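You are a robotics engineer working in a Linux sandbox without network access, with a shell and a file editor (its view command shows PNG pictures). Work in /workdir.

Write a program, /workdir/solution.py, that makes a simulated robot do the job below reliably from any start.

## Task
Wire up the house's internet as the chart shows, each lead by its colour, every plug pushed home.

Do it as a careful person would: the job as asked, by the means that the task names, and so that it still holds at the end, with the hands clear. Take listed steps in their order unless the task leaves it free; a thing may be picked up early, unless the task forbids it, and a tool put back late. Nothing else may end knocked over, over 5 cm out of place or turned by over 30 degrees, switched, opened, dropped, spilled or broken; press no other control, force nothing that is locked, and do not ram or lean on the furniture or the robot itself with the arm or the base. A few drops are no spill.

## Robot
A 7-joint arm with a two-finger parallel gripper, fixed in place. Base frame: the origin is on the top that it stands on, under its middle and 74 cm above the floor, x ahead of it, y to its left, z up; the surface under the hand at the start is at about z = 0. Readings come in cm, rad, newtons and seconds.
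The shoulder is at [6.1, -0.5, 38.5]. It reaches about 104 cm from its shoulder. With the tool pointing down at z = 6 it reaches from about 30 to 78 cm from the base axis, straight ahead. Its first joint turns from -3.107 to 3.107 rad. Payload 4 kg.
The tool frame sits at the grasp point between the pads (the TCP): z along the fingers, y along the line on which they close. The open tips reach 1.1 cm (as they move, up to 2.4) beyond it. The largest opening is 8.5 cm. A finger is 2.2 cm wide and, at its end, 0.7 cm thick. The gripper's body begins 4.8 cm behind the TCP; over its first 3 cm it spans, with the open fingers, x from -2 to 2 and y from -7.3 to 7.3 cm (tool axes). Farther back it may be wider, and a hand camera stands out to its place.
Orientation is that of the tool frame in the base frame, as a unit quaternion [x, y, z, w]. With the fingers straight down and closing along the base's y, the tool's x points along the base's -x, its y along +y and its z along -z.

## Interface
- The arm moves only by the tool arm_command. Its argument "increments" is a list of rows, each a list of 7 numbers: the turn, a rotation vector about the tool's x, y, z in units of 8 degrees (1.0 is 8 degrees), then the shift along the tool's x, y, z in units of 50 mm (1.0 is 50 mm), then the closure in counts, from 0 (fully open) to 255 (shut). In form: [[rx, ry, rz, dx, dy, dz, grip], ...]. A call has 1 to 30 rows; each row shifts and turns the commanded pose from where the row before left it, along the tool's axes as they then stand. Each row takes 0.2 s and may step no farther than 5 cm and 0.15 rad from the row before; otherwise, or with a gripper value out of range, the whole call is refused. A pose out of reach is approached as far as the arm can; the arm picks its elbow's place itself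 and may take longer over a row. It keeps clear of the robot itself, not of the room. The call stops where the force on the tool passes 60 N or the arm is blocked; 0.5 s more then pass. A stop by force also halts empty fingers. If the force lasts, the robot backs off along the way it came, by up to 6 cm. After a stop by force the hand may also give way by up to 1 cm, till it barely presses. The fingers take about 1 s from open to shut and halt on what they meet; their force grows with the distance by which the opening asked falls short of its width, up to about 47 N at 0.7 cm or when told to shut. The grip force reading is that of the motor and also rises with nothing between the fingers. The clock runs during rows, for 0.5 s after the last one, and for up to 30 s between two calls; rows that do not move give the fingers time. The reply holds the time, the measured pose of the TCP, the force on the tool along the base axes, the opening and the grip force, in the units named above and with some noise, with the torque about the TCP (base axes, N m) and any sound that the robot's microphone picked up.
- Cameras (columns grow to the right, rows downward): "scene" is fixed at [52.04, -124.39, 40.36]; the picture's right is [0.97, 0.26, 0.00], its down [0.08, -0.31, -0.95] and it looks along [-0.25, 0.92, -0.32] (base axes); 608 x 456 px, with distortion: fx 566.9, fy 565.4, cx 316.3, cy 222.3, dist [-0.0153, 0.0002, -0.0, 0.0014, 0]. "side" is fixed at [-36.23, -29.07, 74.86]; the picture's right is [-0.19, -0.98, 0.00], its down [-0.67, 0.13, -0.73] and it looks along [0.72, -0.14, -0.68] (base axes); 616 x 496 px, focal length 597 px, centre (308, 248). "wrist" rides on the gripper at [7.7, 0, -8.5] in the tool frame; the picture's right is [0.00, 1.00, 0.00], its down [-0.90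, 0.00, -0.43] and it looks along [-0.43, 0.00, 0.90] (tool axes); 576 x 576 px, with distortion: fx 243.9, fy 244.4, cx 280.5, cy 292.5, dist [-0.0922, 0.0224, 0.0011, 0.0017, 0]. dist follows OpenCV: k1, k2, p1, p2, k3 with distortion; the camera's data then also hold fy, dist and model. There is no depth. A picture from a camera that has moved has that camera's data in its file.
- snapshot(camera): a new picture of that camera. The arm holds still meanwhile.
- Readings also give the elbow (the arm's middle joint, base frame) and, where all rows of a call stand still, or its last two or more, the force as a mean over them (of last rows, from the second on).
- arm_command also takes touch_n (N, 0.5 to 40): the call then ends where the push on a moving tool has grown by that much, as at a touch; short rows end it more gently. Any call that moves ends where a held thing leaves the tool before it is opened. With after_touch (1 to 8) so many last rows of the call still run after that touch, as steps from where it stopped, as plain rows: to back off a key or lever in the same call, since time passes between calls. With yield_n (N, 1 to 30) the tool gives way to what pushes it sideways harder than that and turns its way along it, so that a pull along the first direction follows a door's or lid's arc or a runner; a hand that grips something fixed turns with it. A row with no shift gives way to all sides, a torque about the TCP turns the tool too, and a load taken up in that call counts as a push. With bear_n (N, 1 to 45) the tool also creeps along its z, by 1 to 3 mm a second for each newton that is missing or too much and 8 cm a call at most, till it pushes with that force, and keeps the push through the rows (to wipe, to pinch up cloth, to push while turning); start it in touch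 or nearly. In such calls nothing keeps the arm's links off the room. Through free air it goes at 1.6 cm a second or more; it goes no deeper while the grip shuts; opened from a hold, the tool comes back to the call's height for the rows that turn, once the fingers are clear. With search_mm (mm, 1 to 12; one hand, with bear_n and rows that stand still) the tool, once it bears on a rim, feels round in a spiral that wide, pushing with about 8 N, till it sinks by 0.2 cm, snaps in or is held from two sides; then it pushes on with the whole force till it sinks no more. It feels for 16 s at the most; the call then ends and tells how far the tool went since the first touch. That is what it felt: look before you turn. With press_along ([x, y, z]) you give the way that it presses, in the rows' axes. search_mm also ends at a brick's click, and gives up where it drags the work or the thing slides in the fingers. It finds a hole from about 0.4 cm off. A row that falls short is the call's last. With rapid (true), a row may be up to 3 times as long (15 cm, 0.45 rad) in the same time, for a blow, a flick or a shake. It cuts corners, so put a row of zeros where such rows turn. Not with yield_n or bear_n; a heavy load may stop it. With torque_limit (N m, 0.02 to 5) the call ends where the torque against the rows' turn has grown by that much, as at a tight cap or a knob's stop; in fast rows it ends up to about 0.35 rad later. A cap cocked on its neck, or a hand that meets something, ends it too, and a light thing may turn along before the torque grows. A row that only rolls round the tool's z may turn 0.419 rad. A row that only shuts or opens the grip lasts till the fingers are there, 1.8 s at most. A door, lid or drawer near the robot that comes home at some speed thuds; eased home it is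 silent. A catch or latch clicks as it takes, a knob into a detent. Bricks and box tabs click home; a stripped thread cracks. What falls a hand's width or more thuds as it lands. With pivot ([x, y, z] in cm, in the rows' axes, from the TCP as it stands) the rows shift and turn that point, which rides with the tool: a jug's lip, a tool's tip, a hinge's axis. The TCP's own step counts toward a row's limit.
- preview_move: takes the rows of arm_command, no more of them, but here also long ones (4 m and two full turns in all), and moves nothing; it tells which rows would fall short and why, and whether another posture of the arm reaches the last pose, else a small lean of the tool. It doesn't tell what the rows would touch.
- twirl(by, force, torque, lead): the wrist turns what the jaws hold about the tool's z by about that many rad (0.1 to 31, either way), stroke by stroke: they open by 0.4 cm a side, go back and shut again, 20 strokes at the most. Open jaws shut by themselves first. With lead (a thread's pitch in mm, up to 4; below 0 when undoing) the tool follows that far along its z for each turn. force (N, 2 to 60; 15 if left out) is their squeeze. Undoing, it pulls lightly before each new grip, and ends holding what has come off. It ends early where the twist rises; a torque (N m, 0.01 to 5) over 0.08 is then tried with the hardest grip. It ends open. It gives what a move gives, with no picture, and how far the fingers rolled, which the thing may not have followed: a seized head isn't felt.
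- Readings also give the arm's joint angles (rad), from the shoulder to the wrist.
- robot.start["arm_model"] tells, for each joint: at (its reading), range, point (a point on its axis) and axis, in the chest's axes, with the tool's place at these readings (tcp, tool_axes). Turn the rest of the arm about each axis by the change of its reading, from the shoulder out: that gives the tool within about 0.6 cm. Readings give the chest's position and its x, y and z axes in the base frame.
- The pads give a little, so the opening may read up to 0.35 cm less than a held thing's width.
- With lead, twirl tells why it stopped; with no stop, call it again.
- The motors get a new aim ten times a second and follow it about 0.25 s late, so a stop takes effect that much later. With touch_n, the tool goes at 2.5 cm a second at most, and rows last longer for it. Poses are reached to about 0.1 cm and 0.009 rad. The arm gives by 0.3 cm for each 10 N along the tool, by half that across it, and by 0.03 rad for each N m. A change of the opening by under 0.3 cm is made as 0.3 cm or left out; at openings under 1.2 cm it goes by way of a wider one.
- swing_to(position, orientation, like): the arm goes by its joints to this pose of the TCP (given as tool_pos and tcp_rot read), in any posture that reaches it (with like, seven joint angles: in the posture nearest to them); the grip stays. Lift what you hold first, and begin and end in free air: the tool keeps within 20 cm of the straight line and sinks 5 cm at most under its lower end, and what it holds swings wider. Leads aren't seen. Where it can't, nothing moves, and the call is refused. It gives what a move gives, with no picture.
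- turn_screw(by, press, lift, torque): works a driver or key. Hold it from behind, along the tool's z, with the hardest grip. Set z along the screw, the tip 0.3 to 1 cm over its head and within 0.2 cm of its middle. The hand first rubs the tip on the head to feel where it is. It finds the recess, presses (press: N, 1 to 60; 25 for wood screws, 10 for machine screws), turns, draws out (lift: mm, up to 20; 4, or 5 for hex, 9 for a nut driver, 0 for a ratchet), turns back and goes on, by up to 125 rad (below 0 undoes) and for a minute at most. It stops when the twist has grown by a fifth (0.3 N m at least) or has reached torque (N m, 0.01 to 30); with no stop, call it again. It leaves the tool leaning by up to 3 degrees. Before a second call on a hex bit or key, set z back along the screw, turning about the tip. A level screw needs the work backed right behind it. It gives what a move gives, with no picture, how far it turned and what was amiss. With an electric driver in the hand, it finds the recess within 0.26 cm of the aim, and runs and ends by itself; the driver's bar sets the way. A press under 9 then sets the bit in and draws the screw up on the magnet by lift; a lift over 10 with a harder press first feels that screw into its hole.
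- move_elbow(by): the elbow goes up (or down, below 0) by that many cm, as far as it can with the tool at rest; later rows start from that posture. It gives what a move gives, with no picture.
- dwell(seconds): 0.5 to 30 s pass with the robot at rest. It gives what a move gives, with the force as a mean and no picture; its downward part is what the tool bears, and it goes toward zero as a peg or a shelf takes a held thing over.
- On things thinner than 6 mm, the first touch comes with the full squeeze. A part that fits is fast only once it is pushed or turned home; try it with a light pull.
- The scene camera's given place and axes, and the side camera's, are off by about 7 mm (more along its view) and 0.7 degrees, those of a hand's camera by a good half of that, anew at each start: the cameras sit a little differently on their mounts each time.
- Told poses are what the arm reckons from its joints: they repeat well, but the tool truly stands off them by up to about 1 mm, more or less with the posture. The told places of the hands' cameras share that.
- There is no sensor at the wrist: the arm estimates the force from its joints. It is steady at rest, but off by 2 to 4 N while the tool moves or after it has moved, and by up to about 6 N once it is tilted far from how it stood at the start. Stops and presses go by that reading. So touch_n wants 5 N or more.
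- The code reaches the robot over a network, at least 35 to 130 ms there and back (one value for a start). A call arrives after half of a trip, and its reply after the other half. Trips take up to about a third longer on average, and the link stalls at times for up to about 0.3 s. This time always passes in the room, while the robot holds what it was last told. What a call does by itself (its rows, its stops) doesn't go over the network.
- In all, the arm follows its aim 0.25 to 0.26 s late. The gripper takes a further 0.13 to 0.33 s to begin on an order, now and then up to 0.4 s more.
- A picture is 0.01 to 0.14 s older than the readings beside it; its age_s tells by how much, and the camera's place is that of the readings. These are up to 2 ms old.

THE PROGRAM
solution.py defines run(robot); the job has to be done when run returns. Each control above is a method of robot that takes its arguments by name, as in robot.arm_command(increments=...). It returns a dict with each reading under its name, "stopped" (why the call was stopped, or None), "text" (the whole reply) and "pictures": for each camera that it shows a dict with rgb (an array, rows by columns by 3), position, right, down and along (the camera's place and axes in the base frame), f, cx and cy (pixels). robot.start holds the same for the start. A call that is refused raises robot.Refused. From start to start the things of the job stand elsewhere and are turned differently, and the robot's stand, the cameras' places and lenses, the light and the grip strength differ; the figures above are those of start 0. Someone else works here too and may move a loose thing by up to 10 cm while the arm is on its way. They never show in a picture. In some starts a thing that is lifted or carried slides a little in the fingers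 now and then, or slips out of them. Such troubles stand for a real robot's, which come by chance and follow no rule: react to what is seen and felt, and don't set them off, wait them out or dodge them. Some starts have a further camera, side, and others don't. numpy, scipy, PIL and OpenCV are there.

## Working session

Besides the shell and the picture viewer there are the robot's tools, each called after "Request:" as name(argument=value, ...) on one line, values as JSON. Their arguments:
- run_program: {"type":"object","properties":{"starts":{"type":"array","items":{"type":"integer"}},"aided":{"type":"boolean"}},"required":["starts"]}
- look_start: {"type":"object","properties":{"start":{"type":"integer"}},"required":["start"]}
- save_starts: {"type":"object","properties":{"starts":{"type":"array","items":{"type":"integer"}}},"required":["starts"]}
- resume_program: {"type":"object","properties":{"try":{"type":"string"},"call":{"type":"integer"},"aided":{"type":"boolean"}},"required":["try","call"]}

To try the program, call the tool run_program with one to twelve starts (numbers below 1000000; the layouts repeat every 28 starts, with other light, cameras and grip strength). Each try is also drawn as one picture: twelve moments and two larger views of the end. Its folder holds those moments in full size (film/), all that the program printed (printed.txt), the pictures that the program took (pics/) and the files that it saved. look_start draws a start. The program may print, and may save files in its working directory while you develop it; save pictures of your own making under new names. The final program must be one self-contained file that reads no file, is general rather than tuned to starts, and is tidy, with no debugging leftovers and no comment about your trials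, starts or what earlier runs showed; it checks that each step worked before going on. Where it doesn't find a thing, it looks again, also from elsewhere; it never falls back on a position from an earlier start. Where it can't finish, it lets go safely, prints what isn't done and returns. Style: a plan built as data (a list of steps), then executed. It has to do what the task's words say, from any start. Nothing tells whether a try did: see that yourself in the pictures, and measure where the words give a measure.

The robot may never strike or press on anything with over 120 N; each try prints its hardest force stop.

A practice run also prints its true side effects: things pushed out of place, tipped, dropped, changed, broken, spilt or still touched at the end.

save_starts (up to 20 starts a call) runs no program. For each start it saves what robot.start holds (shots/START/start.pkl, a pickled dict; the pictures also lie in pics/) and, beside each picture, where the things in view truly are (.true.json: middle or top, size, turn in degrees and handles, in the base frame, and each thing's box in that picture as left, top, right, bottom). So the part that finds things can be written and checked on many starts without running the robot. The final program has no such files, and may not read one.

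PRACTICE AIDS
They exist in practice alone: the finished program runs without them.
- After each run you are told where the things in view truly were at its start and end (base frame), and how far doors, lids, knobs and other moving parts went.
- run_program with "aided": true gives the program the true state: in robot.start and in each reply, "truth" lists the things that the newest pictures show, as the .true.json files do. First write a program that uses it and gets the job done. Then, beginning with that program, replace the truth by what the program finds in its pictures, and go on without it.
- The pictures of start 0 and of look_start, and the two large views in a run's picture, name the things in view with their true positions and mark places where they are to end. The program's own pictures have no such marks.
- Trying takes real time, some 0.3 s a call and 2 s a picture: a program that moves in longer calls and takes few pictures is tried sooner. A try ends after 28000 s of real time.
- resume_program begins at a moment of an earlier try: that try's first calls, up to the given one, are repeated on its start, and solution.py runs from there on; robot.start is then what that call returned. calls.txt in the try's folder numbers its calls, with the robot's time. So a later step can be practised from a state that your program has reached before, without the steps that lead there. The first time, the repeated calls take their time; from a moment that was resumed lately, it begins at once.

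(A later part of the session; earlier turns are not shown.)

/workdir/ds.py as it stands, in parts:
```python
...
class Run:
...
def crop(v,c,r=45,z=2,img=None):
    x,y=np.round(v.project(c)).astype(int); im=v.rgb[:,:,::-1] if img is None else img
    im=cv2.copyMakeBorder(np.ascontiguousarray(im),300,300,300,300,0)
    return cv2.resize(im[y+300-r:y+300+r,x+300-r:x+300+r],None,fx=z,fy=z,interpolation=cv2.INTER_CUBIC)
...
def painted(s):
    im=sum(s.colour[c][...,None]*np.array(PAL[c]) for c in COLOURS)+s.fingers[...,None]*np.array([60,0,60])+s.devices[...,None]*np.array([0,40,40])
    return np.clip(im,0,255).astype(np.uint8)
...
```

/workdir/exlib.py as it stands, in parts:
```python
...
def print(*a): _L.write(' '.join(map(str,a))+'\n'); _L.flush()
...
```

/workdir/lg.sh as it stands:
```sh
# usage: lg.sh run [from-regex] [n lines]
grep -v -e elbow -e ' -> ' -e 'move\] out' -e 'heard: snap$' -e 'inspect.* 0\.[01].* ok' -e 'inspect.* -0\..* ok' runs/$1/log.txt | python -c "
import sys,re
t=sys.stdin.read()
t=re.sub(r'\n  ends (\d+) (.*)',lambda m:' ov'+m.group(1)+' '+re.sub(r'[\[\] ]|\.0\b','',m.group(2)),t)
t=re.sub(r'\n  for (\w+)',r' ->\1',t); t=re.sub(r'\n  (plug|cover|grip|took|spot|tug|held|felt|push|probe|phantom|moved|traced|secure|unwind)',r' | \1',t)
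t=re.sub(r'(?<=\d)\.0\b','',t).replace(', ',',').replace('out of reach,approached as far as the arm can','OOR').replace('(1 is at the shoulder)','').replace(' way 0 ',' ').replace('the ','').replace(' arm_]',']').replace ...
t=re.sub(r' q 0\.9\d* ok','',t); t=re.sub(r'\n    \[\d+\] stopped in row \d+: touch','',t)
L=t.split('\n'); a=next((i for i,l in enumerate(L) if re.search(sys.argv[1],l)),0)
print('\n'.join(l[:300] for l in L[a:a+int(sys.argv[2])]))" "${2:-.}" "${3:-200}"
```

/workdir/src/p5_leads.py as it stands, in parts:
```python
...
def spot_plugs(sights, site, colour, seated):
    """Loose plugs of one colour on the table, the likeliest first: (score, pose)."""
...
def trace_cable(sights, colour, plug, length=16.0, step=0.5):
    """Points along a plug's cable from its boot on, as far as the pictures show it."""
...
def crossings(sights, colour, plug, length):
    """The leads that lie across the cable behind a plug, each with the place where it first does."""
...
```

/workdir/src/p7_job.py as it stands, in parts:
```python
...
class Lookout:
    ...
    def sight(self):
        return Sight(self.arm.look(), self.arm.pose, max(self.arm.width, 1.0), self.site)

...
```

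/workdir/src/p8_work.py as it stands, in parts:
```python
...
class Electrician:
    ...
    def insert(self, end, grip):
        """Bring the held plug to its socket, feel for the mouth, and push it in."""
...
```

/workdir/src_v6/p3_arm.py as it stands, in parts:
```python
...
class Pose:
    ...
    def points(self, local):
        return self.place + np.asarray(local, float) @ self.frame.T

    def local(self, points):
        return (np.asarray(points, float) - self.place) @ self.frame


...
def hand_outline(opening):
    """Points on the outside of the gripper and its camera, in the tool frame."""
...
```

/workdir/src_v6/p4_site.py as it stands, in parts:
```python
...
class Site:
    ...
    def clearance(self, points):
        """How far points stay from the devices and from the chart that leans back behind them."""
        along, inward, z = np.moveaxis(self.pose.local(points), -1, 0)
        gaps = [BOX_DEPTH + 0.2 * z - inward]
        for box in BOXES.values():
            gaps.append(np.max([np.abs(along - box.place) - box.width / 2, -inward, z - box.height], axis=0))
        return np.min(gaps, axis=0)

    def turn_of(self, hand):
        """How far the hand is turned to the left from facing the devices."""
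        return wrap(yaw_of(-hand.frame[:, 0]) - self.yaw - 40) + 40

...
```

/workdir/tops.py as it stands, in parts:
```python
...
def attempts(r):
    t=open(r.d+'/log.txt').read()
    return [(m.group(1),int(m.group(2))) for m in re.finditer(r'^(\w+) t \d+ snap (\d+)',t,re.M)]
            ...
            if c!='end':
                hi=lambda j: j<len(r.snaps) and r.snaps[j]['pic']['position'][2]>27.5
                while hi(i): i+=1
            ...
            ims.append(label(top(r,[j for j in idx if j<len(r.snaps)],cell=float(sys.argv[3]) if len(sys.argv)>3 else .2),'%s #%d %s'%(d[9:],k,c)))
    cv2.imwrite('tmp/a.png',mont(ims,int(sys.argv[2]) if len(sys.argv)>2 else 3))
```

Request:
run_program(starts=[645,673,701,729,672,674,677,679,681,683,684,686], aided=true)

```text
start 645: the program ran to its end; ended at 974 s after 790 calls; force stops 4, the hardest at 72 N; side effects: none; picture: runs/041_start645/film.png
truly, at the start (base frame, cm): yellow lead middle [22.9, -35.5, 0.5]; yellow plug middle [25.9, -23.5, 0.8], turned -32.0 degrees; yellow plug middle [33.7, -28.1, 0.7], turned -40.0 degrees; blue lead middle [41.3, -60.5, 0.6]; blue plug middle [45.7, -48.2, 0.7], turned -37.0 degrees; blue plug middle [51.3, -53.7, 0.8], turned -35.0 degrees; green lead middle [16.5, -30.9, 0.5]; green plug middle [16.0, -17.9, 0.7], turned -14.0 degrees; green plug middle [23.5, -21.0, 0.7], turned -15.0 degrees; red lead middle [46.1, -69.0, 0.6]; red plug middle [55.0, -60.0, 0.7], turned -61.0 degrees; red plug middle [58.1, -66.4, 0.7], turned -58.0 degrees; grey lead middle [30.9, -49.7, 0.4]; grey plug middle [36.7, -38.5, 0.7], turned -46.0 degrees; grey plug middle [42.2, -44.2, 0.7], turned -46.0 degrees; wiring chart middle [60.6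, -16.0, 13.3], turned -36.0 degrees
truly, at the end (base frame, cm): yellow lead middle [21.9, -28.8, 1.8]; yellow plug middle [25.6, -16.1, 3.4], turned -45.0 degrees; yellow plug middle [34.5, -24.9, 3.4], turned -45.0 degrees; blue lead middle [38.2, -41.3, 1.7]; blue plug middle [37.4, -27.9, 3.4], turned -44.0 degrees; blue plug middle [53.9, -44.4, 3.4], turned -47.0 degrees; green lead middle [45.6, -44.7, 3.3]; green plug middle [39.8, -30.3, 3.4], turned -44.0 degrees; green plug middle [58.6, -49.1, 3.4], turned -45.0 degrees; red lead middle [39.1, -45.5, 2.0]; red plug middle [42.1, -32.6, 3.4], turned -44.0 degrees; red plug middle [51.6, -42.1, 3.4], turned -46.0 degrees; grey lead middle [46.0, -49.6, 2.1]; grey plug middle [44.4, -34.9, 3.4], turned -46.0 degrees; grey plug middle [63.2, -53.7, 3.4], turned -47.0 degrees; wiring chart middle [60.6, -16.0, 13.3], turned -36.0 degrees
red lead: the arm met resistance on its way
yellow lead: the fingers met something on their way down
green lead: the arm met resistance on its way
green lead: the arm met resistance on its way
green lead: the arm met resistance on its way
green lead: the arm met resistance on its way
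All ten plugs are home.

start 673: the program ran to its end; ended at 863 s after 680 calls; force stops 0; side effects: none; picture: runs/041_start673/film.png
truly, at the start (base frame, cm): yellow lead middle [22.9, -35.5, 0.5]; yellow plug middle [25.9, -23.5, 0.8], turned -32.0 degrees; yellow plug middle [33.7, -28.1, 0.7], turned -40.0 degrees; blue lead middle [41.3, -60.5, 0.6]; blue plug middle [45.7, -48.2, 0.7], turned -37.0 degrees; blue plug middle [51.3, -53.7, 0.8], turned -35.0 degrees; green lead middle [16.5, -30.9, 0.5]; green plug middle [16.0, -17.9, 0.7], turned -14.0 degrees; green plug middle [23.5, -21.0, 0.7], turned -15.0 degrees; red lead middle [46.1, -69.0, 0.6]; red plug middle [55.0, -60.0, 0.7], turned -61.0 degrees; red plug middle [58.1, -66.4, 0.7], turned -58.0 degrees; grey lead middle [30.9, -49.7, 0.4]; grey plug middle [36.7, -38.5, 0.7], turned -46.0 degrees; grey plug middle [42.2, -44.2, 0.7], turned -46.0 degrees; wiring chart middle [60.6, -16.0, 13.3], turned -36.0 degrees
truly, at the end (base frame, cm): yellow lead middle [21.9, -28.9, 1.8]; yellow plug middle [25.6, -16.1, 3.4], turned -45.0 degrees; yellow plug middle [34.5, -24.9, 3.4], turned -45.0 degrees; blue lead middle [38.4, -43.7, 1.6]; blue plug middle [37.5, -27.9, 3.4], turned -44.0 degrees; blue plug middle [53.9, -44.4, 3.4], turned -45.0 degrees; green lead middle [42.1, -46.7, 2.4]; green plug middle [39.8, -30.3, 3.3], turned -45.0 degrees; green plug middle [58.6, -49.1, 3.4], turned -46.0 degrees; red lead middle [38.6, -45.5, 1.8]; red plug middle [42.1, -32.6, 3.4], turned -44.0 degrees; red plug middle [51.6, -42.1, 3.4], turned -46.0 degrees; grey lead middle [46.8, -51.3, 1.8]; grey plug middle [44.5, -34.9, 3.4], turned -44.0 degrees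; grey plug middle [63.2, -53.7, 3.4], turned -47.0 degrees; wiring chart middle [60.6, -16.0, 13.3], turned -36.0 degrees
red lead: the plug slipped out of the fingers
All ten plugs are home.

start 701: the program ran to its end; ended at 1491 s after 1121 calls; force stops 0; side effects: none; picture: runs/041_start701/film.png
truly, at the start (base frame, cm): yellow lead middle [22.9, -35.5, 0.5]; yellow plug middle [25.9, -23.5, 0.8], turned -32.0 degrees; yellow plug middle [33.7, -28.1, 0.7], turned -40.0 degrees; blue lead middle [41.3, -60.5, 0.6]; blue plug middle [45.7, -48.2, 0.7], turned -37.0 degrees; blue plug middle [51.3, -53.7, 0.8], turned -35.0 degrees; green lead middle [16.5, -30.9, 0.5]; green plug middle [16.0, -17.9, 0.7], turned -14.0 degrees; green plug middle [23.5, -21.0, 0.7], turned -15.0 degrees; red lead middle [46.1, -69.0, 0.6]; red plug middle [55.0, -60.0, 0.7], turned -61.0 degrees; red plug middle [58.1, -66.4, 0.7], turned -58.0 degrees; grey lead middle [30.9, -49.7, 0.4]; grey plug middle [36.7, -38.5, 0.7], turned -46.0 degrees; grey plug middle [42.2, -44.2, 0.7], turned -46.0 degrees
truly, at the end (base frame, cm): yellow lead middle [31.1, -29.4, 3.4]; yellow plug middle [25.6, -16.1, 3.4], turned -44.0 degrees; yellow plug middle [34.4, -24.9, 3.4], turned -47.0 degrees; blue lead middle [38.2, -43.5, 1.4]; blue plug middle [37.5, -27.9, 3.4], turned -44.0 degrees; blue plug middle [53.9, -44.4, 3.4], turned -47.0 degrees; green lead middle [42.8, -41.3, 3.7]; green plug middle [39.7, -30.2, 3.4], turned -47.0 degrees; green plug middle [58.5, -49.0, 3.4], turned -47.0 degrees; red lead middle [38.4, -45.4, 1.6]; red plug middle [42.1, -32.6, 3.4], turned -43.0 degrees; red plug middle [51.5, -42.0, 3.4], turned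 -47.0 degrees; grey lead middle [46.8, -51.4, 1.8]; grey plug middle [44.5, -35.0, 3.4], turned -43.0 degrees; grey plug middle [63.2, -53.7, 3.4], turned -47.0 degrees; wiring chart middle [60.6, -16.0, 13.3], turned -36.0 degrees
green lead: the plug does not go in
green lead: the plug does not go in
green lead: the fingers closed on nothing
green lead: the plug does not go in
yellow lead: the plug is not where it was seen
All ten plugs are home.

start 729: the program ran to its end; ended at 817 s after 646 calls; force stops 0; side effects: none; picture: runs/041_start729/film.png
truly, at the start (base frame, cm): yellow lead middle [22.9, -35.5, 0.5]; yellow plug middle [25.9, -23.5, 0.8], turned -32.0 degrees; yellow plug middle [33.7, -28.1, 0.7], turned -40.0 degrees; blue lead middle [41.3, -60.5, 0.6]; blue plug middle [45.7, -48.2, 0.7], turned -37.0 degrees; blue plug middle [51.3, -53.7, 0.8], turned -35.0 degrees; green lead middle [16.5, -30.9, 0.5]; green plug middle [16.0, -17.9, 0.7], turned -14.0 degrees; green plug middle [23.5, -21.0, 0.7], turned -15.0 degrees; red lead middle [46.1, -69.0, 0.6]; red plug middle [55.0, -60.0, 0.7], turned -61.0 degrees; red plug middle [58.1, -66.4, 0.7], turned -58.0 degrees; grey lead middle [30.9, -49.7, 0.4]; grey plug middle [36.7, -38.5, 0.7], turned -46.0 degrees; grey plug middle [42.2, -44.2, 0.7], turned -46.0 degrees
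truly, at the end (base frame, cm): yellow lead middle [21.8, -28.8, 1.8]; yellow plug middle [25.6, -16.1, 3.4], turned -45.0 degrees; yellow plug middle [34.5, -24.9, 3.4], turned -45.0 degrees; blue lead middle [38.2, -43.5, 1.6]; blue plug middle [37.4, -27.9, 3.4], turned -45.0 degrees; blue plug middle [53.9, -44.4, 3.4], turned -46.0 degrees; green lead middle [42.1, -46.7, 2.3]; green plug middle [39.8, -30.3, 3.4], turned -45.0 degrees; green plug middle [58.6, -49.1, 3.4], turned -46.0 degrees; red lead middle [38.5, -45.4, 1.7]; red plug middle [42.1, -32.6, 3.4], turned -45.0 degrees; red plug middle [51.6, -42.1, 3.4], turned -45.0 degrees; grey lead middle [46.8, -51.3, 1.8]; grey plug middle [44.5, -34.9, 3.4], turned -45.0 degrees; grey plug middle [63.3, -53.7, 3.4], turned -46.0 degrees; wiring chart middle [60.6, -16.0, 13.3], turned -36.0 degrees
All ten plugs are home.

start 672: the program ran to its end; ended at 812 s after 598 calls; force stops 0; side effects: none; picture: runs/041_start672/film.png
truly, at the start (base frame, cm): yellow lead middle [18.8, -32.9, 0.4]; yellow plug middle [24.4, -21.6, 0.7], turned -43.0 degrees; yellow plug middle [30.0, -27.3, 0.7], turned -45.0 degrees; blue lead middle [41.8, -57.8, 0.4]; blue plug middle [41.3, -45.6, 0.7], turned -12.0 degrees; blue plug middle [49.2, -47.3, 0.7], turned -12.0 degrees; green lead middle [13.0, -29.9, 0.5]; green plug middle [20.3, -19.6, 0.7], turned -54.0 degrees; green plug middle [25.0, -26.1, 0.7], turned -53.0 degrees; red lead middle [45.7, -69.9, 0.4]; red plug middle [47.8, -57.5, 0.7], turned -28.0 degrees; red plug middle [54.9, -61.3, 0.7], turned -28.0 degrees; grey lead middle [28.3, -40.7, 0.4]; grey plug middle [34.8, -29.9, 0.7], turned -50.0 degrees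; grey plug middle [40.0, -36.0, 0.7], turned -50.0 degrees
truly, at the end (base frame, cm): yellow lead middle [18.3, -25.3, 1.8]; yellow plug middle [22.1, -12.6, 3.4], turned -45.0 degrees; yellow plug middle [30.9, -21.4, 3.4], turned -45.0 degrees; blue lead middle [34.5, -39.8, 1.6]; blue plug middle [33.9, -24.4, 3.4], turned -44.0 degrees; blue plug middle [50.4, -40.9, 3.4], turned -46.0 degrees; green lead middle [38.7, -43.3, 2.4]; green plug middle [36.2, -26.7, 3.4], turned -45.0 degrees; green plug middle [55.1, -45.5, 3.4], turned -46.0 degrees; red lead middle [37.0, -43.0, 1.9]; red plug middle [38.6, -29.1, 3.4], turned -43.0 degrees; red plug middle [48.1, -38.6, 3.4], turned -45.0 degrees; grey lead middle [43.2, -47.7, 1.8]; grey plug middle [40.9, -31.4, 3.4], turned -44.0 degrees; grey plug middle [59.7, -50.2, 3.4], turned -46.0 degrees; wiring chart middle [61.5, -17.1, 13.3], turned -52.0 degrees
red lead: the arm met resistance on its way
All ten plugs are home.

start 674: the program ran to its end; ended at 933 s after 698 calls; force stops 0; side effects: none; picture: runs/041_start674/film.png
truly, at the start (base frame, cm): yellow lead middle [20.7, -37.6, 0.4]; yellow plug middle [28.3, -27.5, 0.7], turned -55.0 degrees; yellow plug middle [32.8, -34.0, 0.7], turned -55.0 degrees; blue lead middle [44.6, -66.8, 0.4]; blue plug middle [45.6, -54.3, 0.7], turned -22.0 degrees; blue plug middle [52.3, -57.0, 0.8], turned -20.0 degrees; green lead middle [13.5, -42.9, 0.3]; green plug middle [19.4, -31.7, 0.7], turned -48.0 degrees; green plug middle [24.9, -37.8, 0.8], turned -46.0 degrees; red lead middle [47.7, -69.0, 0.5]; red plug middle [57.7, -60.0, 0.7], turned -60.0 degrees; red plug middle [59.7, -68.6, 0.7], turned -67.0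 degrees; grey lead middle [36.0, -52.2, 0.4]; grey plug middle [38.5, -39.8, 0.7], turned -30.0 degrees; grey plug middle [45.4, -43.8, 0.7], turned -30.0 degrees; wiring chart middle [60.3, -17.2, 13.3], turned -46.0 degrees
truly, at the end (base frame, cm): yellow lead middle [25.4, -32.4, 1.8]; yellow plug middle [29.2, -19.6, 3.4], turned -45.0 degrees; yellow plug middle [38.0, -28.5, 3.4], turned -45.0 degrees; blue lead middle [41.7, -47.1, 1.6]; blue plug middle [41.0, -31.5, 3.4], turned -45.0 degrees; blue plug middle [57.4, -47.9, 3.4], turned -46.0 degrees; green lead middle [45.7, -50.3, 2.4]; green plug middle [43.3, -33.8, 3.4], turned -45.0 degrees; green plug middle [62.1, -52.6, 3.4], turned -46.0 degrees; red lead middle [42.2, -49.1, 1.8]; red plug middle [45.7, -36.1, 3.4], turned -44.0 degrees; red plug middle [55.1, -45.6, 3.4], turned -46.0 degrees; grey lead middle [49.7, -54.0, 2.0]; grey plug middle [48.0, -38.5, 3.4], turned -44.0 degrees; grey plug middle [66.7, -57.2, 3.4], turned -47.0 degrees; wiring chart middle [60.3, -17.2, 13.3], turned -46.0 degrees
red lead: the fingers closed on nothing
All ten plugs are home.

start 677: the program ran to its end; ended at 882 s after 649 calls; force stops 0; side effects: none; picture: runs/041_start677/film.png
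truly, at the start (base frame, cm): yellow lead middle [26.0, -45.6, 0.5]; yellow plug middle [31.4, -34.2, 0.7], turned -44.0 degrees; yellow plug middle [37.2, -39.8, 0.7], turned -44.0 degrees; blue lead middle [36.7, -57.4, 0.4]; blue plug middle [45.4, -48.2, 0.7], turned -62.0 degrees; blue plug middle [49.1, -55.3, 0.7], turned -62.0 degrees; green lead middle [3.7, -32.1, 0.4]; green plug middle [13.8, -24.7, 0.7], turned -72.0 degrees; green plug middle [16.3, -32.3, 0.7], turned -72.0 degrees; red lead middle [45.5, -69.2, 0.4]; red plug middle [53.6, -59.6, 0.7], turned -59.0 degrees; red plug middle [57.8, -66.4, 0.7], turned -59.0 degrees; grey lead middle [27.1, -48.1, 0.4]; grey plug middle [33.5, -37.3, 0.7], turned -49.0 degrees; grey plug middle [38.7, -43.3, 0.7], turned -49.0 degrees; wiring chart middle [62.8, -26.8, 13.3], turned -39.0 degrees
truly, at the end (base frame, cm): yellow lead middle [18.3, -32.4, 1.9]; yellow plug middle [22.1, -19.6, 3.5], turned -46.0 degrees; yellow plug middle [30.9, -28.5, 3.4], turned -45.0 degrees; blue lead middle [34.7, -47.1, 1.7]; blue plug middle [33.9, -31.5, 3.4], turned -45.0 degrees; blue plug middle [50.4, -47.9, 3.4], turned -46.0 degrees; green lead middle [38.6, -50.3, 2.5]; green plug middle [36.3, -33.8, 3.4], turned -45.0 degrees; green plug middle [55.1, -52.6, 3.4], turned -46.0 degrees; red lead middle [35.7, -49.5, 1.8]; red plug middle [38.6, -36.1, 3.4], turned -44.0 degrees; red plug middle [48.1, -45.6, 3.4], turned -45.0 degrees; grey lead middle [43.2, -54.8, 1.9]; grey plug middle [40.9, -38.5, 3.4], turned -44.0 degrees; grey plug middle [59.7, -57.3, 3.4], turned -47.0 degrees; wiring chart middle [62.8, -26.8, 13.3], turned -39.0 degrees
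All ten plugs are home.

start 679: the program ran to its end; ended at 956 s after 760 calls; force stops 0; side effects: none; picture: runs/041_start679/film.png
truly, at the start (base frame, cm): yellow lead middle [13.7, -35.0, 0.4]; yellow plug middle [19.4, -23.8, 0.7], turned -45.0 degrees; yellow plug middle [25.0, -29.4, 0.7], turned -45.0 degrees; blue lead middle [33.7, -56.1, 0.4]; blue plug middle [38.5, -44.1, 0.7], turned -39.0 degrees; blue plug middle [44.1, -49.7, 0.7], turned -37.0 degrees; green lead middle [1.4, -24.6, 0.4]; green plug middle [10.6, -16.0, 0.7], turned -65.0 degrees; green plug middle [13.9, -23.3, 0.7], turned -65.0 degrees; red lead middle [33.7, -63.6, 0.5]; red plug middle [38.4, -51.2, 0.7], turned -38.0 degrees; red plug middle [44.6, -58.1, 0.7], turned -40.0 degrees; grey lead middle [18.4, -45.8, 0.4]; grey plug middle [26.7, -36.3, 0.7], turned -60.0 degrees; grey plug middle [30.7, -43.3, 0.7], turned -60.0 degrees
truly, at the end (base frame, cm): yellow lead middle [14.8, -28.8, 1.8]; yellow plug middle [18.5, -16.1, 3.4], turned -46.0 degrees; yellow plug middle [27.4, -24.9, 3.4], turned -45.0 degrees; blue lead middle [31.2, -43.7, 1.6]; blue plug middle [30.3, -27.9, 3.4], turned -44.0 degrees; blue plug middle [46.9, -44.4, 3.4], turned -45.0 degrees; green lead middle [35.1, -46.7, 2.4]; green plug middle [32.7, -30.3, 3.3], turned -45.0 degrees; green plug middle [51.5, -49.1, 3.4], turned -46.0 degrees; red lead middle [31.6, -45.7, 1.8]; red plug middle [35.1, -32.6, 3.4], turned -44.0 degrees; red plug middle [44.5, -42.1, 3.4], turned -45.0 degrees; grey lead middle [39.7, -51.3, 1.8]; grey plug middle [37.4, -34.9, 3.4], turned -44.0 degrees; grey plug middle [56.2, -53.7, 3.4], turned -47.0 degrees;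 wiring chart middle [62.1, -27.7, 13.3], turned -48.0 degrees
All ten plugs are home.

start 681: the program ran to its end; ended at 1607 s after 1183 calls; force stops 0; side effects: none; picture: runs/041_start681/film.png
truly, at the start (base frame, cm): yellow lead middle [39.7, -24.7, 0.4]; yellow plug middle [36.6, -12.5, 0.7], turned -4.0 degrees; yellow plug middle [44.6, -13.1, 0.7], turned -3.0 degrees; blue lead middle [55.1, -26.2, 0.4]; blue plug middle [55.3, -14.0, 0.7], turned -18.0 degrees; blue plug middle [61.4, -15.5, 0.7], turned -15.0 degrees; green lead middle [25.5, -18.5, 0.4]; green plug middle [23.6, -6.0, 0.7], turned -10.0 degrees; green plug middle [31.5, -7.4, 0.7], turned -10.0 degrees; red lead middle [75.4, -22.6, 0.4]; red plug middle [70.9, -10.8, 0.7], turned 3.0 degrees; red plug middle [78.9, -10.4, 0.7], turned 3.0 degrees; grey lead middle [42.8, -22.8, 0.5]; grey plug middle [41.3, -10.2, 0.7], turned -12.0 degrees; grey plug middle [49.0, -12.1, 0.7], turned -10.0 degrees
truly, at the end (base frame, cm): yellow lead middle [27.6, -14.2, 1.7]; yellow plug middle [19.5, -3.3, 3.4], turned 0.0 degrees; yellow plug middle [32.0, -3.3, 3.4], turned 0.0 degrees; blue lead middle [48.5, -13.6, 1.6]; blue plug middle [36.2, -3.3, 3.3], turned 0.0 degrees; blue plug middle [59.6, -3.3, 3.4], turned 0.0 degrees; green lead middle [52.4, -13.3, 2.5]; green plug middle [39.5, -3.3, 3.5], turned 0.0 degrees; green plug middle [66.1, -3.3, 3.4], turned -2.0 degrees; red lead middle [51.2, -14.2, 1.9]; red plug middle [42.8, -3.3, 3.3], turned -1.0 degrees; red plug middle [56.3, -3.3, 3.4], turned 2.0 degrees; grey lead middle [56.8, -11.2, 3.0]; grey plug middle [46.2, -3.3, 3.4], turned 2.0 degrees; grey plug middle [72.7, -3.3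, 3.4], turned -2.0 degrees; wiring chart middle [35.3, 18.9, 13.3], turned -7.0 degrees
grey lead: the fingers closed on nothing
blue lead: the arm met resistance on its way
yellow lead: the arm met resistance on its way
yellow lead: the arm met resistance on its way
yellow lead: the arm met resistance on its way
yellow lead: the arm met resistance on its way
yellow lead: the arm met resistance on its way
yellow lead: the arm met resistance on its way
yellow lead: the arm met resistance on its way
All ten plugs are home.

start 683: the program ran to its end; ended at 1099 s after 834 calls; force stops 0; side effects: none; picture: runs/041_start683/film.png
truly, at the start (base frame, cm): yellow lead middle [26.4, -24.2, 0.4]; yellow plug middle [24.2, -11.8, 0.7], turned -9.0 degrees; yellow plug middle [32.1, -13.0, 0.7], turned -9.0 degrees; blue lead middle [55.1, -27.4, 0.5]; blue plug middle [55.8, -14.8, 0.7], turned -22.0 degrees; blue plug middle [63.3, -17.8, 0.7], turned -21.0 degrees; green lead middle [22.8, -35.3, 0.4]; green plug middle [16.7, -24.3, 0.7], turned 10.0 degrees; green plug middle [24.6, -22.7, 0.8], turned 9.0 degrees; red lead middle [72.9, -28.5, 0.4]; red plug middle [67.9, -16.9, 0.7], turned 5.0 degrees; red plug middle [75.9, -16.2, 0.7], turned 5.0 degrees; grey lead middle [47.7, -29.0, 0.5]; grey plug middle [41.8, -17.6, 0.7], turned 11.0 degrees; grey plug middle [49.6, -17.0, 0.8], turned 11.0 degrees
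truly, at the end (base frame, cm): yellow lead middle [25.9, -20.0, 1.8]; yellow plug middle [19.5, -8.3, 3.4], turned 0.0 degrees; yellow plug middle [32.0, -8.3, 3.4], turned 0.0 degrees; blue lead middle [47.8, -18.8, 1.7]; blue plug middle [36.2, -8.3, 3.4], turned 0.0 degrees; blue plug middle [59.5, -8.3, 3.4], turned -1.0 degrees; green lead middle [52.8, -18.3, 2.4]; green plug middle [39.5, -8.3, 3.4], turned 0.0 degrees; green plug middle [66.1, -8.3, 3.4], turned -1.0 degrees; red lead middle [49.4, -19.9, 1.7]; red plug middle [42.8, -8.3, 3.4], turned 0.0 degrees; red plug middle [56.3, -8.3, 3.4], turned 0.0 degrees; grey lead middle [60.3, -17.1, 3.0]; grey plug middle [72.7, -8.3, 3.4], turned -1.0 degrees; grey plug middle [46.2, -8.3, 3.4], turned 2.0 degrees; wiring chart middle [41.8, 16.6, 13.3], turned 10.0 degrees
grey lead: the fingers closed on nothing
All ten plugs are home.

start 684: the program ran to its end; ended at 931 s after 678 calls; force stops 0; side effects: none; picture: runs/041_start684/film.png
truly, at the start (base frame, cm): yellow lead middle [43.9, -31.8, 0.5]; yellow plug middle [37.2, -20.9, 0.7], turned 16.0 degrees; yellow plug middle [44.8, -19.5, 0.7], turned 15.0 degrees; blue lead middle [64.3, -26.2, 0.4]; blue plug middle [56.1, -16.6, 0.7], turned 22.0 degrees; blue plug middle [63.6, -13.6, 0.7], turned 22.0 degrees; green lead middle [17.0, -30.2, 0.4]; green plug middle [15.8, -17.7, 0.7], turned -13.0 degrees; green plug middle [23.6, -19.4, 0.7], turned -13.0 degrees; red lead middle [75.3, -26.8, 0.4]; red plug middle [68.5, -16.2, 0.7], turned 14.0 degrees; red plug middle [76.3, -14.2, 0.7], turned 14.0 degrees; grey lead middle [45.7, -24.3, 0.4]; grey plug middle [40.4, -12.7, 0.7], turned 6.0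 degrees; grey plug middle [48.5, -12.1, 0.7], turned 7.0 degrees; wiring chart middle [52.8, 18.7, 13.3], turned 3.0 degrees
truly, at the end (base frame, cm): yellow lead middle [25.9, -20.0, 1.8]; yellow plug middle [19.5, -8.3, 3.4], turned 0.0 degrees; yellow plug middle [32.0, -8.3, 3.4], turned 0.0 degrees; blue lead middle [47.8, -18.8, 1.6]; blue plug middle [36.2, -8.3, 3.4], turned 0.0 degrees; blue plug middle [59.5, -8.3, 3.4], turned -1.0 degrees; green lead middle [52.9, -18.3, 2.5]; green plug middle [39.5, -8.3, 3.4], turned 0.0 degrees; green plug middle [66.1, -8.3, 3.4], turned 0.0 degrees; red lead middle [49.4, -19.9, 1.7]; red plug middle [42.8, -8.3, 3.4], turned 0.0 degrees; red plug middle [56.3, -8.3, 3.4], turned 0.0 degrees; grey lead middle [59.5, -18.2, 2.1]; grey plug middle [46.1, -8.3, 3.4], turned 1.0 degrees; grey plug middle [72.7, -8.3, 3.4], turned -1.0 degrees
green lead: the fingers met something on their way down
All ten plugs are home.

start 686: the program ran to its end; ended at 964 s after 742 calls; force stops 0; side effects: none; picture: runs/041_start686/film.png
truly, at the start (base frame, cm): yellow lead middle [19.8, -46.1, 0.6]; yellow plug middle [24.9, -34.6, 0.7], turned -43.0 degrees; yellow plug middle [30.9, -39.9, 0.7], turned -42.0 degrees; blue lead middle [19.3, -58.3, 0.4]; blue plug middle [26.1, -47.6, 0.7], turned -50.0 degrees; blue plug middle [31.1, -53.8, 0.7], turned -51.0 degrees; green lead middle [5.8, -32.2, 0.4]; green plug middle [8.0, -19.8, 0.7], turned -29.0 degrees; green plug middle [15.0, -23.7, 0.7], turned -29.0 degrees; red lead middle [39.0, -68.3, 0.4]; red plug middle [47.0, -58.5, 0.7], turned -58.0 degrees; red plug middle [51.3, -65.3, 0.7], turned -58.0 degrees; grey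 lead middle [22.8, -48.5, 0.5]; grey plug middle [28.3, -37.3, 0.7], turned -44.0 degrees; grey plug middle [34.1, -42.8, 0.7], turned -44.0 degrees; wiring chart middle [45.9, -15.4, 13.3], turned -47.0 degrees
truly, at the end (base frame, cm): yellow lead middle [10.9, -31.9, 1.6]; yellow plug middle [15.0, -19.7, 3.3], turned -43.0 degrees; yellow plug middle [23.9, -28.5, 3.4], turned -45.0 degrees; blue lead middle [27.7, -47.2, 1.6]; blue plug middle [26.8, -31.5, 3.4], turned -45.0 degrees; blue plug middle [43.3, -47.9, 3.4], turned -46.0 degrees; green lead middle [31.6, -50.3, 2.4]; green plug middle [29.2, -33.8, 3.4], turned -45.0 degrees; green plug middle [48.0, -52.6, 3.4], turned -46.0 degrees; red lead middle [28.1, -49.1, 1.7]; red plug middle [31.5, -36.1, 3.4], turned -45.0 degrees; red plug middle [41.0, -45.6, 3.4], turned -45.0 degrees; grey lead middle [35.9, -54.5, 1.9]; grey plug middle [33.8, -38.5, 3.4], turned -44.0 degrees; grey plug middle [52.6, -57.2, 3.4], turned -47.0 degrees; wiring chart middle [45.9, -15.4, 13.3], turned -47.0 degrees
yellow lead: the plug has not stayed in its socket
blue lead: the arm met resistance on its way
All ten plugs are home.
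```

```bash
cd /workdir; ./lg.sh 041_start645 'hook' 22 | cut -c1-250; echo; ./lg.sh 041_start701 'hook. yellow' 16 | cut -c1-210; echo; ./lg.sh 041_start681 'green t' 26 | cut -c1-210
```

```text
  hook? yellow 6.09 17.13
yellow t 602 snap 100 call 484 ASIDE ov2 -14,-6 ->LAN | plug [-14.3,-5.9,0.8] [5,3,-4] q 0.89 ok | grip 0 body SHIFT cost 1.6  
  TROUBLE fingers met something on their way down [-14.2,-6.6,3.2] ov2 -25,-9,-18,-6 ov2 -15,-6
  hook? yellow 6.14 17.14
yellow t 633 snap 106 call 511 ASIDE ov2 -15,-6 ->LAN | plug [-14.5,-5.7,0.8] [5,3,-4] q 0.89 ok | grip 36 body SHIFT cost 1.85   | spot [-19.1,-13.5] 25 c 1.08 ov2 -24,-10,-18,-6
green t 680 snap 115 call 552  ov2 -18,-6,-24,-10 ->104
    [557] stopped in row 6: force on tool passed its limit at 72 N (readings are from after stop)
  TROUBLE arm met resistance on its way [-16.7,-1.1,10.8]
green t 695 snap 116 call 564  ov2 -24,-10,-18,-6 ->104
    [575] stopped in row 6: force on tool passed its limit at 70 N (readings are from after stop)
  TROUBLE arm met resistance on its way [-16.9,-1,10.8]
green t 711 snap 119 call 582  ov2 -24,-10,-18,-6 ->104
    [593] stopped in row 6: force on tool passed its limit at 71 N (readings are from after stop)
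  TROUBLE arm met resistance on its way [-16.8,-1,10.9]
green t 728 snap 122 call 600  ov2 -24,-10,-18,-6 ->104
    [611] stopped in row 6: force on tool passed its limit at 72 N (readings are from after stop)
  TROUBLE arm met resistance on its way [-16.9,-1,10.8]
green t 744 snap 125 call 618  ov2 -24,-10,-18,-6 ->2 | plug [-24,-10.3,0.8] [32,2,-7] | grip 0 body in cost 0  
green t 800 snap 132 call 658  ov2 -11,-11 ->104 | plug [-11,-10.8,0.9] [75,10,-3] | grip 0 body in cost 0   | push -0.15 11  | push -0.14 16  | probe 0 0.28 | unwind [-2.11,0.14,-0.88,2.33,0.09,0.74,-1.21]
yellow t 899 snap 142 call 729  ov2 -20,-13 ->LAN | plug [-20.6,-12.6,0.6] [51,-1,-4] q 0.76 ok | grip 0 body in cost 0  
END seated 10 snapped 10 True t 973.5 snaps 158


  chart 0.67 grey-4/106 blue-1/102 gree-2/104 red-3/101 yell-LAN/WAN
  chart 0.68 grey-4/106 blue-1/102 gree-2/104 red-3/101 yell-LAN/WAN ov2 -14,-7,-5,-4
yellow t 55 snap 17 call 44  ov2 -14,-7,-5,-4 ->WAN | plug [-5.3,-4,0.7] [5,-0,-0] | grip 0 body in cost 0   ov2 25,-10,17,-10
blue t 102 snap 24 call 82  ov2 25,-10,17,-10 ->102 | plug [25.2,-9.7,0.7] [10,4,-3] | grip 0 body in cost 0   ov2 12,-9,4,-9
blue t 154 snap 33 call 125 ASIDE ov2 14,-5 ->1 | plug [13.7,-5.2,0.7] [4,1,-2] q 0.88 ok | grip 35 body SHIFT cost 1.6   | spot [7.6,-15] 0 c 0.77
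red t 199 snap 41 call 162 ASIDE ov2 33,-8,39,-14 ->3 | plug [32.7,-8.5,0.9] [-40,5,-2] q 0.91 TRUE d=[0.18,-0.04,-0.19] yaw+1 tilt90 | grip 2 body SHIFT cost 1.91   | spot [26.6,-19.5] -25 c 1.74
grey t 247 snap 49 call 198  ov2 12,-9,4,-9 ->106 | plug [12.1,-9.4,0.7] [-3,1,0] q 0.81 ok | grip 20 boot in cost 1.16  
grey t 303 snap 54 call 236  ov2 5,-6 ->4 | plug [5.5,-6.3,0.6] [52,0,-4] q 0.89 ok | grip 0 body in cost 0  
blue t 363 snap 65 call 289  ov2 10,-6 ->1 | plug [10.3,-6.5,0.8] [24,7,-1] q 0.89 ok | grip 8 body in cost 0.34 way 0.06   ov2 24,-22,20,-15
red t 421 snap 74 call 334  ov2 24,-22,20,-15 ->3 | plug [20.2,-14.7,0.6] [-73,1,2] q 0.82 ok | cover 0.26 | grip [-15.5,0.6] cable SHIFT cost 2.62   | took 0.32 | tug [-10,-10] to [8,-20] c 1.48
red t 458 snap 77 call 356  ov2 6,-18,12,-25 ->3 | plug [6.2,-17.7,1.2] [-37,-2,3] | grip 0 body in cost 0  
red t 510 snap 84 call 397  ov2 17,-24 ->101 | plug [16.3,-24.6,0.8] [-88,3,3] | grip 0 body in cost 0   ov2 -18,-6,-25,-9
green t 580 snap 96 call 455  ov2 -18,-6,-25,-9 ->104 | plug [-17.8,-5.8,0.7] [29,1,-4] | grip 8 body in cost 0.1  
green t 645 snap 101 call 488  ov2 -9,-9 ->2 | plug [-8.8,-9,0.9] [88,10,-3] | cover 1.06 | grip 36 body SHIFT cost 1.78 slide [-1.9 -0.5]  | spot [2.8,-21] 25 c 1.88
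green t 696 snap 107 call 520  ov2 1,-20 ->2 | plug [1.3,-20.2,1.2] [77,-13,-36] q 0.84 TRUE d=[-0.1,-0.03,0.1] yaw-10 tilt101 | grip 1 body in cost 1.39 way 0.26   | push 0.07 11  | push 0.06 12  | push 0.09 1
  TROUBLE plug does not go in [0.5,-4.4,5.9] | spot [-1,-15] 0 c 1.13

green t 92 snap 22 call 73 ASIDE ov2 -15,-4,-7,-5 ->104 | plug [-7.5,-5.4,0.7] [-9,1,0] | grip 0 body SHIFT cost 1.6   | spot [-6,-19.5] -25 c 1.32
yellow t 137 snap 28 call 105  ov2 -17,-18,5,-11 ->WAN | plug [4.7,-10.9,0.7] [-24,0,2] | grip 0 body in cost 0   ov2 16,-12,22,-13
blue t 192 snap 35 call 146  ov2 16,-12,22,-13 ->102 | plug [22.5,-13.4,0.7] [-15,1,-1] q 0.89 ok | grip 0 body in cost 0   ov2 10,-10,3,-7
blue t 246 snap 44 call 190 ASIDE ov2 13,-4 ->1 | plug [13.2,-4.6,0.7] [2,1,0] q 0.89 ok | grip 0 body SHIFT cost 1.6   | spot [4.3,-13.5] 0 c 0.82
red t 293 snap 52 call 226 ASIDE ov2 32,-9,40,-8 ->3 | plug [31.9,-8.7,0.7] [1,2,-2] | grip 38 boot SHIFT cost 1.8   | spot [34.9,-12] 0 c 0.56
grey t 340 snap 60 call 265  ov2 10,-10,3,-8 ->106 | plug [10,-10.5,0.6] [-21,0,2] q 0.84 ok | grip 0 body in cost 0  
grey t 398 snap 65 call 302  | traced 26 [13.98,-15.14,0.23] | traced 26 [14.04,-15.14,0.38] | traced 26 [14,-15.14,0.23] | traced 26 [14,-15.14,0.23] ov6 14,-15TRACED ->4 | phantom 0.34 | cover 0.57 | grip [-4
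grey t 463 snap 74 call 342  | unwind [-0.64,1.11,-0.63,1.11,0.63,1.11,-0.53] ov2 4,-15 ->4 | plug [4.3,-15.1,0.8] [89,1,-14] q 0.87 ok | cover 0.12 | grip 36 body SHIFT cost 1.81 way 0.01 slide [-2. -0.]  | sp
grey t 512 snap 80 call 375  ov2 7,-14 ->4 | plug [6.8,-13.8,0.7] [62,1,-5] | cover 0.25 | grip 25 boot in cost 3.05 way 0.32 slide [ 0.  -3.5]  | took 0
  TROUBLE fingers closed on nothing [9,-16.1,3]
grey t 547 snap 86 call 404  | unwind [-1.33,1.14,-1.05,1.76,0.66,0.78,-0.36] ov2 7,-13 ->4 | plug [7,-13.1,0.7] [62,1,-6] q 0.85 ok | cover 0.57 | grip 41 body SHIFT cost 4.54 way 0.55 slide [-0.   3.5]  | spo
grey t 599 snap 92 call 438  ov2 12,-8 ->4 | plug [12,-7.8,0.8] [30,4,-2] | grip 0 body in cost 0.5   | unwind [-1.21,0.22,-0.63,2.22,0.12,0.78,-1.07]
blue t 661 snap 103 call 490  ov2 9,-6 ->1 | plug [8.8,-5.8,0.8] [39,5,-1] q 0.83 ok | cover 1.5 | grip 0 body in cost 1.38 way 0.28 slide [3.5 0. ] 
  TROUBLE arm met resistance on its way [5.1,-7,9.1]
blue t 703 snap 107 call 516  | traced 35 [12.17,-11.32,1.54] ov3 12,-11TRACED ->1 | phantom 0.33 | cover 0.35 | grip [-5.2,1.6] cable SHIFT cost 2.22   | took 0.32 | tug [2,-8] to [16,-18] c 0.57
blue t 750 snap 113 call 547  ov2 15,-6 ->1 | plug [15.5,-6.3,0.9] [-26,9,1] q 0.87 ok | grip 1 body in cost 0.3   ov2 40,-9,35,-12
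red t 817 snap 124 call 599  ov2 40,-9,35,-12 ->3 | plug [34.8,-11.7,0.8] [-2,3,-3] | grip 0 body in cost 0  
red t 875 snap 129 call 635  ov2 27,-11 ->101 | plug [26.6,-10.7,0.7] [-55,1,3] | cover 0.47 | grip [-7.5,0.2] cable SHIFT cost 2.3   | tug [-2,-11] to [21,-19] c 0.66
red t 914 snap 134 call 663  ov2 24,-23 ->101 | plug [23.9,-22.7,0.7] [-73,1,1] | grip 0 body in cost 0   ov2 -17,-10,-4,-19 ov2 -13,-20
  hook? yellow 7.26 False
green t 985 snap 146 call 719  ov2 -17,-10,-4,-19 ->104 | plug [-3.8,-18.7,0.7] [-48,1,0] | cover 0.24 | grip 36 body SHIFT cost 1.78 slide [1.  1.7]  | spot [-2.8,-15] -25 c 0.59
green t 1024 snap 150 call 745  ov2 -3,-15,-17,-9 ->104 | plug [-2.6,-15,0.7] [-28,1,-0] | grip 0 body in cost 0.28  
green t 1085 snap 157 call 787  ov2 -4,-17 ->2 | plug [-4,-17.1,0.8] [69,2,-3] | grip 0 body in cost 0  
yellow t 1144 snap 167 call 835  ov2 8,-14 ->LAN | plug [7.6,-14,1.1] [57,11,12] q 0.89 ok | cover 1.47 | grip 14 body in cost 4.94 way 0.83 slide [ 3.5 -6.1] 
  TROUBLE arm met resistance on its way [10.2,-16.8,3.4]
yellow t 1180 snap 171 call 860  ov2 9,-16 ->LAN | plug [8.6,-15.9,1] [73,13,-5] q 0.85 ok | cover 1.28 | grip [-3.4,-8.6] cable SHIFT cost 2.69 way 0.01   | took 0.32 | tug [5,-1] to [11,-14] c 11.52
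```

```bash
cd /workdir && cat > /tmp/e10.py <<'E'
import sys; sys.path.insert(0,'.')
from tops import *
r=Run('runs/041_start645')
P=lambda c: Pose(np.array(c[3],float),Rotation.from_quat(c[4]).as_matrix())
for c in r.rec['calls']:
    if 548<=c[0]<=560:
        p=P(c); o=p.points(hand_outline(c[6])); cl=r.site.clearance(o)
        print(c[0],c[1][:5],r.site.pose.local(p.place).round(1),(r.site.pose.frame.T@p.frame[:,2]).round(2),'turn %.0f'%r.site.turn_of(p),'F',np.round(np.array(c[5])@r.site.pose.frame),'w',c[6],'cl %.2f'%cl.min(),r.site.pose.local(o[cl.argmin()]).round(1),np.round(c[7],1))
E
python /tmp/e10.py; grep -n -E "^ *(55[3-8])\b" runs/041_start645/calls.txt | cut -c1-600
cat > /tmp/e11.py <<'E'
import sys; sys.path.insert(0,'.')
from tops import *
r=Run('runs/041_start701'); A=attempts(r); k=[c for c,_ in A].index('green'); i=A[k][1]; r.sight(12)
hi=lambda j: j<len(r.snaps) and r.snaps[j]['pic']['position'][2]>27.5
idx=[]
while i>0 and hi(i-1): i-=1; idx.append(i)
print(idx)
for n in (2,len(idx)):
    S=[r.sight(j) for j in idx[::-1][:n]]
    for sc,p in spot_plugs(S,r.site,'green',[])[:2]:
        cab=trace_cable(S,'green',p,10.)
        print(n,round(sc,2),r.site.pose.local(p.place).round(1),len(cab),r.site.pose.local(cab[-1]).round(1),crossings(S,'green',p,10.))
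ims=[]
for s in S[:2]:
    c=r.site.pose.points([-16,-11,0.5]); ims+= [crop(s.view,c,60,3),crop(s.view,c,60,3,painted(s))]
cv2.imwrite('tmp/a.png',np.hstack(ims))
E
python /tmp/e11.py
```

```text
548 arm_c [ 15.1 -13.6  25.7] [-0.01  0.05 -1.  ] turn -0 F [-0. -1. -1.] w 2.81 cl 15.38 [ 17.1 -14.6  23.3] [-1.1  0.9 -0.3  1.   0.2  1.3 -1.5]
551 arm_c [ 21.3 -13.7  25. ] [ 0.26  0.05 -0.96] turn 1 F [ 1.  1. -2.] w 2.81 cl 14.25 [ 19.9 -12.5  22.1] [-1.2  0.8 -0.4  1.2  0.2  0.9 -1.5]
554 arm_c [-14.   -6.3   9.2] [-0.42  0.08 -0.9 ] turn -2 F [ 1. -1. -1.] w 2.81 cl 4.56 [-9.1 -4.6 10.2] [-1.1  0.9 -0.3  1.9  0.2  0.9 -1.7]
557 arm_c [-16.7  -1.1  10.8] [-0.03  0.04 -1.  ] turn -3 F [ 0. -1. -0.] w 2.81 cl -0.04 [-18.8   0.3   8.6] [-0.8  0.6 -0.1  2.4  0.2  0.2 -1.9]
558 arm_c [-16.7  -1.1  10.8] [-0.03  0.05 -1.  ] turn -3 F [ 0. -2.  0.] w 2.81 cl -0.04 [-18.8   0.2   8.6] [-0.9  0.6 -0.2  2.4  0.2  0.2 -1.9]
559 arm_c [-16.7  -1.1  10.8] [-0.03  0.06 -1.  ] turn -3 F [ 0. -1. -1.] w 2.81 cl -0.06 [-18.8   0.2   8.5] [-0.9  0.6 -0.2  2.4  0.2  0.2 -1.9]
560 arm_c [-16.7  -1.1  10.8] [-0.03  0.06 -1.  ] turn -3 F [ 0. -0. -1.] w 3.49 cl -0.05 [-19.1   0.3   8.6] [-0.9  0.6 -0.2  2.4  0.2  0.2 -1.9]
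553:553 682.6 s preview_move
554:554 686.0 s arm_command
555:555 686.0 s snapshot
556:556 686.3 s preview_move
557:557 688.0 s arm_command
558:558 688.7 s arm_command
[95, 94, 93, 92, 91]
2 0.89 [-17.8  -5.8   0.7] 9 [-14.5 -11.4   0.6] {}
2 0.88 [-25.   -9.4   0.7] 21 [-18.8 -20.2   0.2] {}
5 0.9 [-17.8  -5.8   0.7] 21 [-11.2 -16.4   0.2] {'yellow': array([ 21.84169355, -27.43239658,   0.44179736])}
5 0.89 [-25.   -9.4   0.7] 21 [-18.8 -20.2   0.2] {}
```

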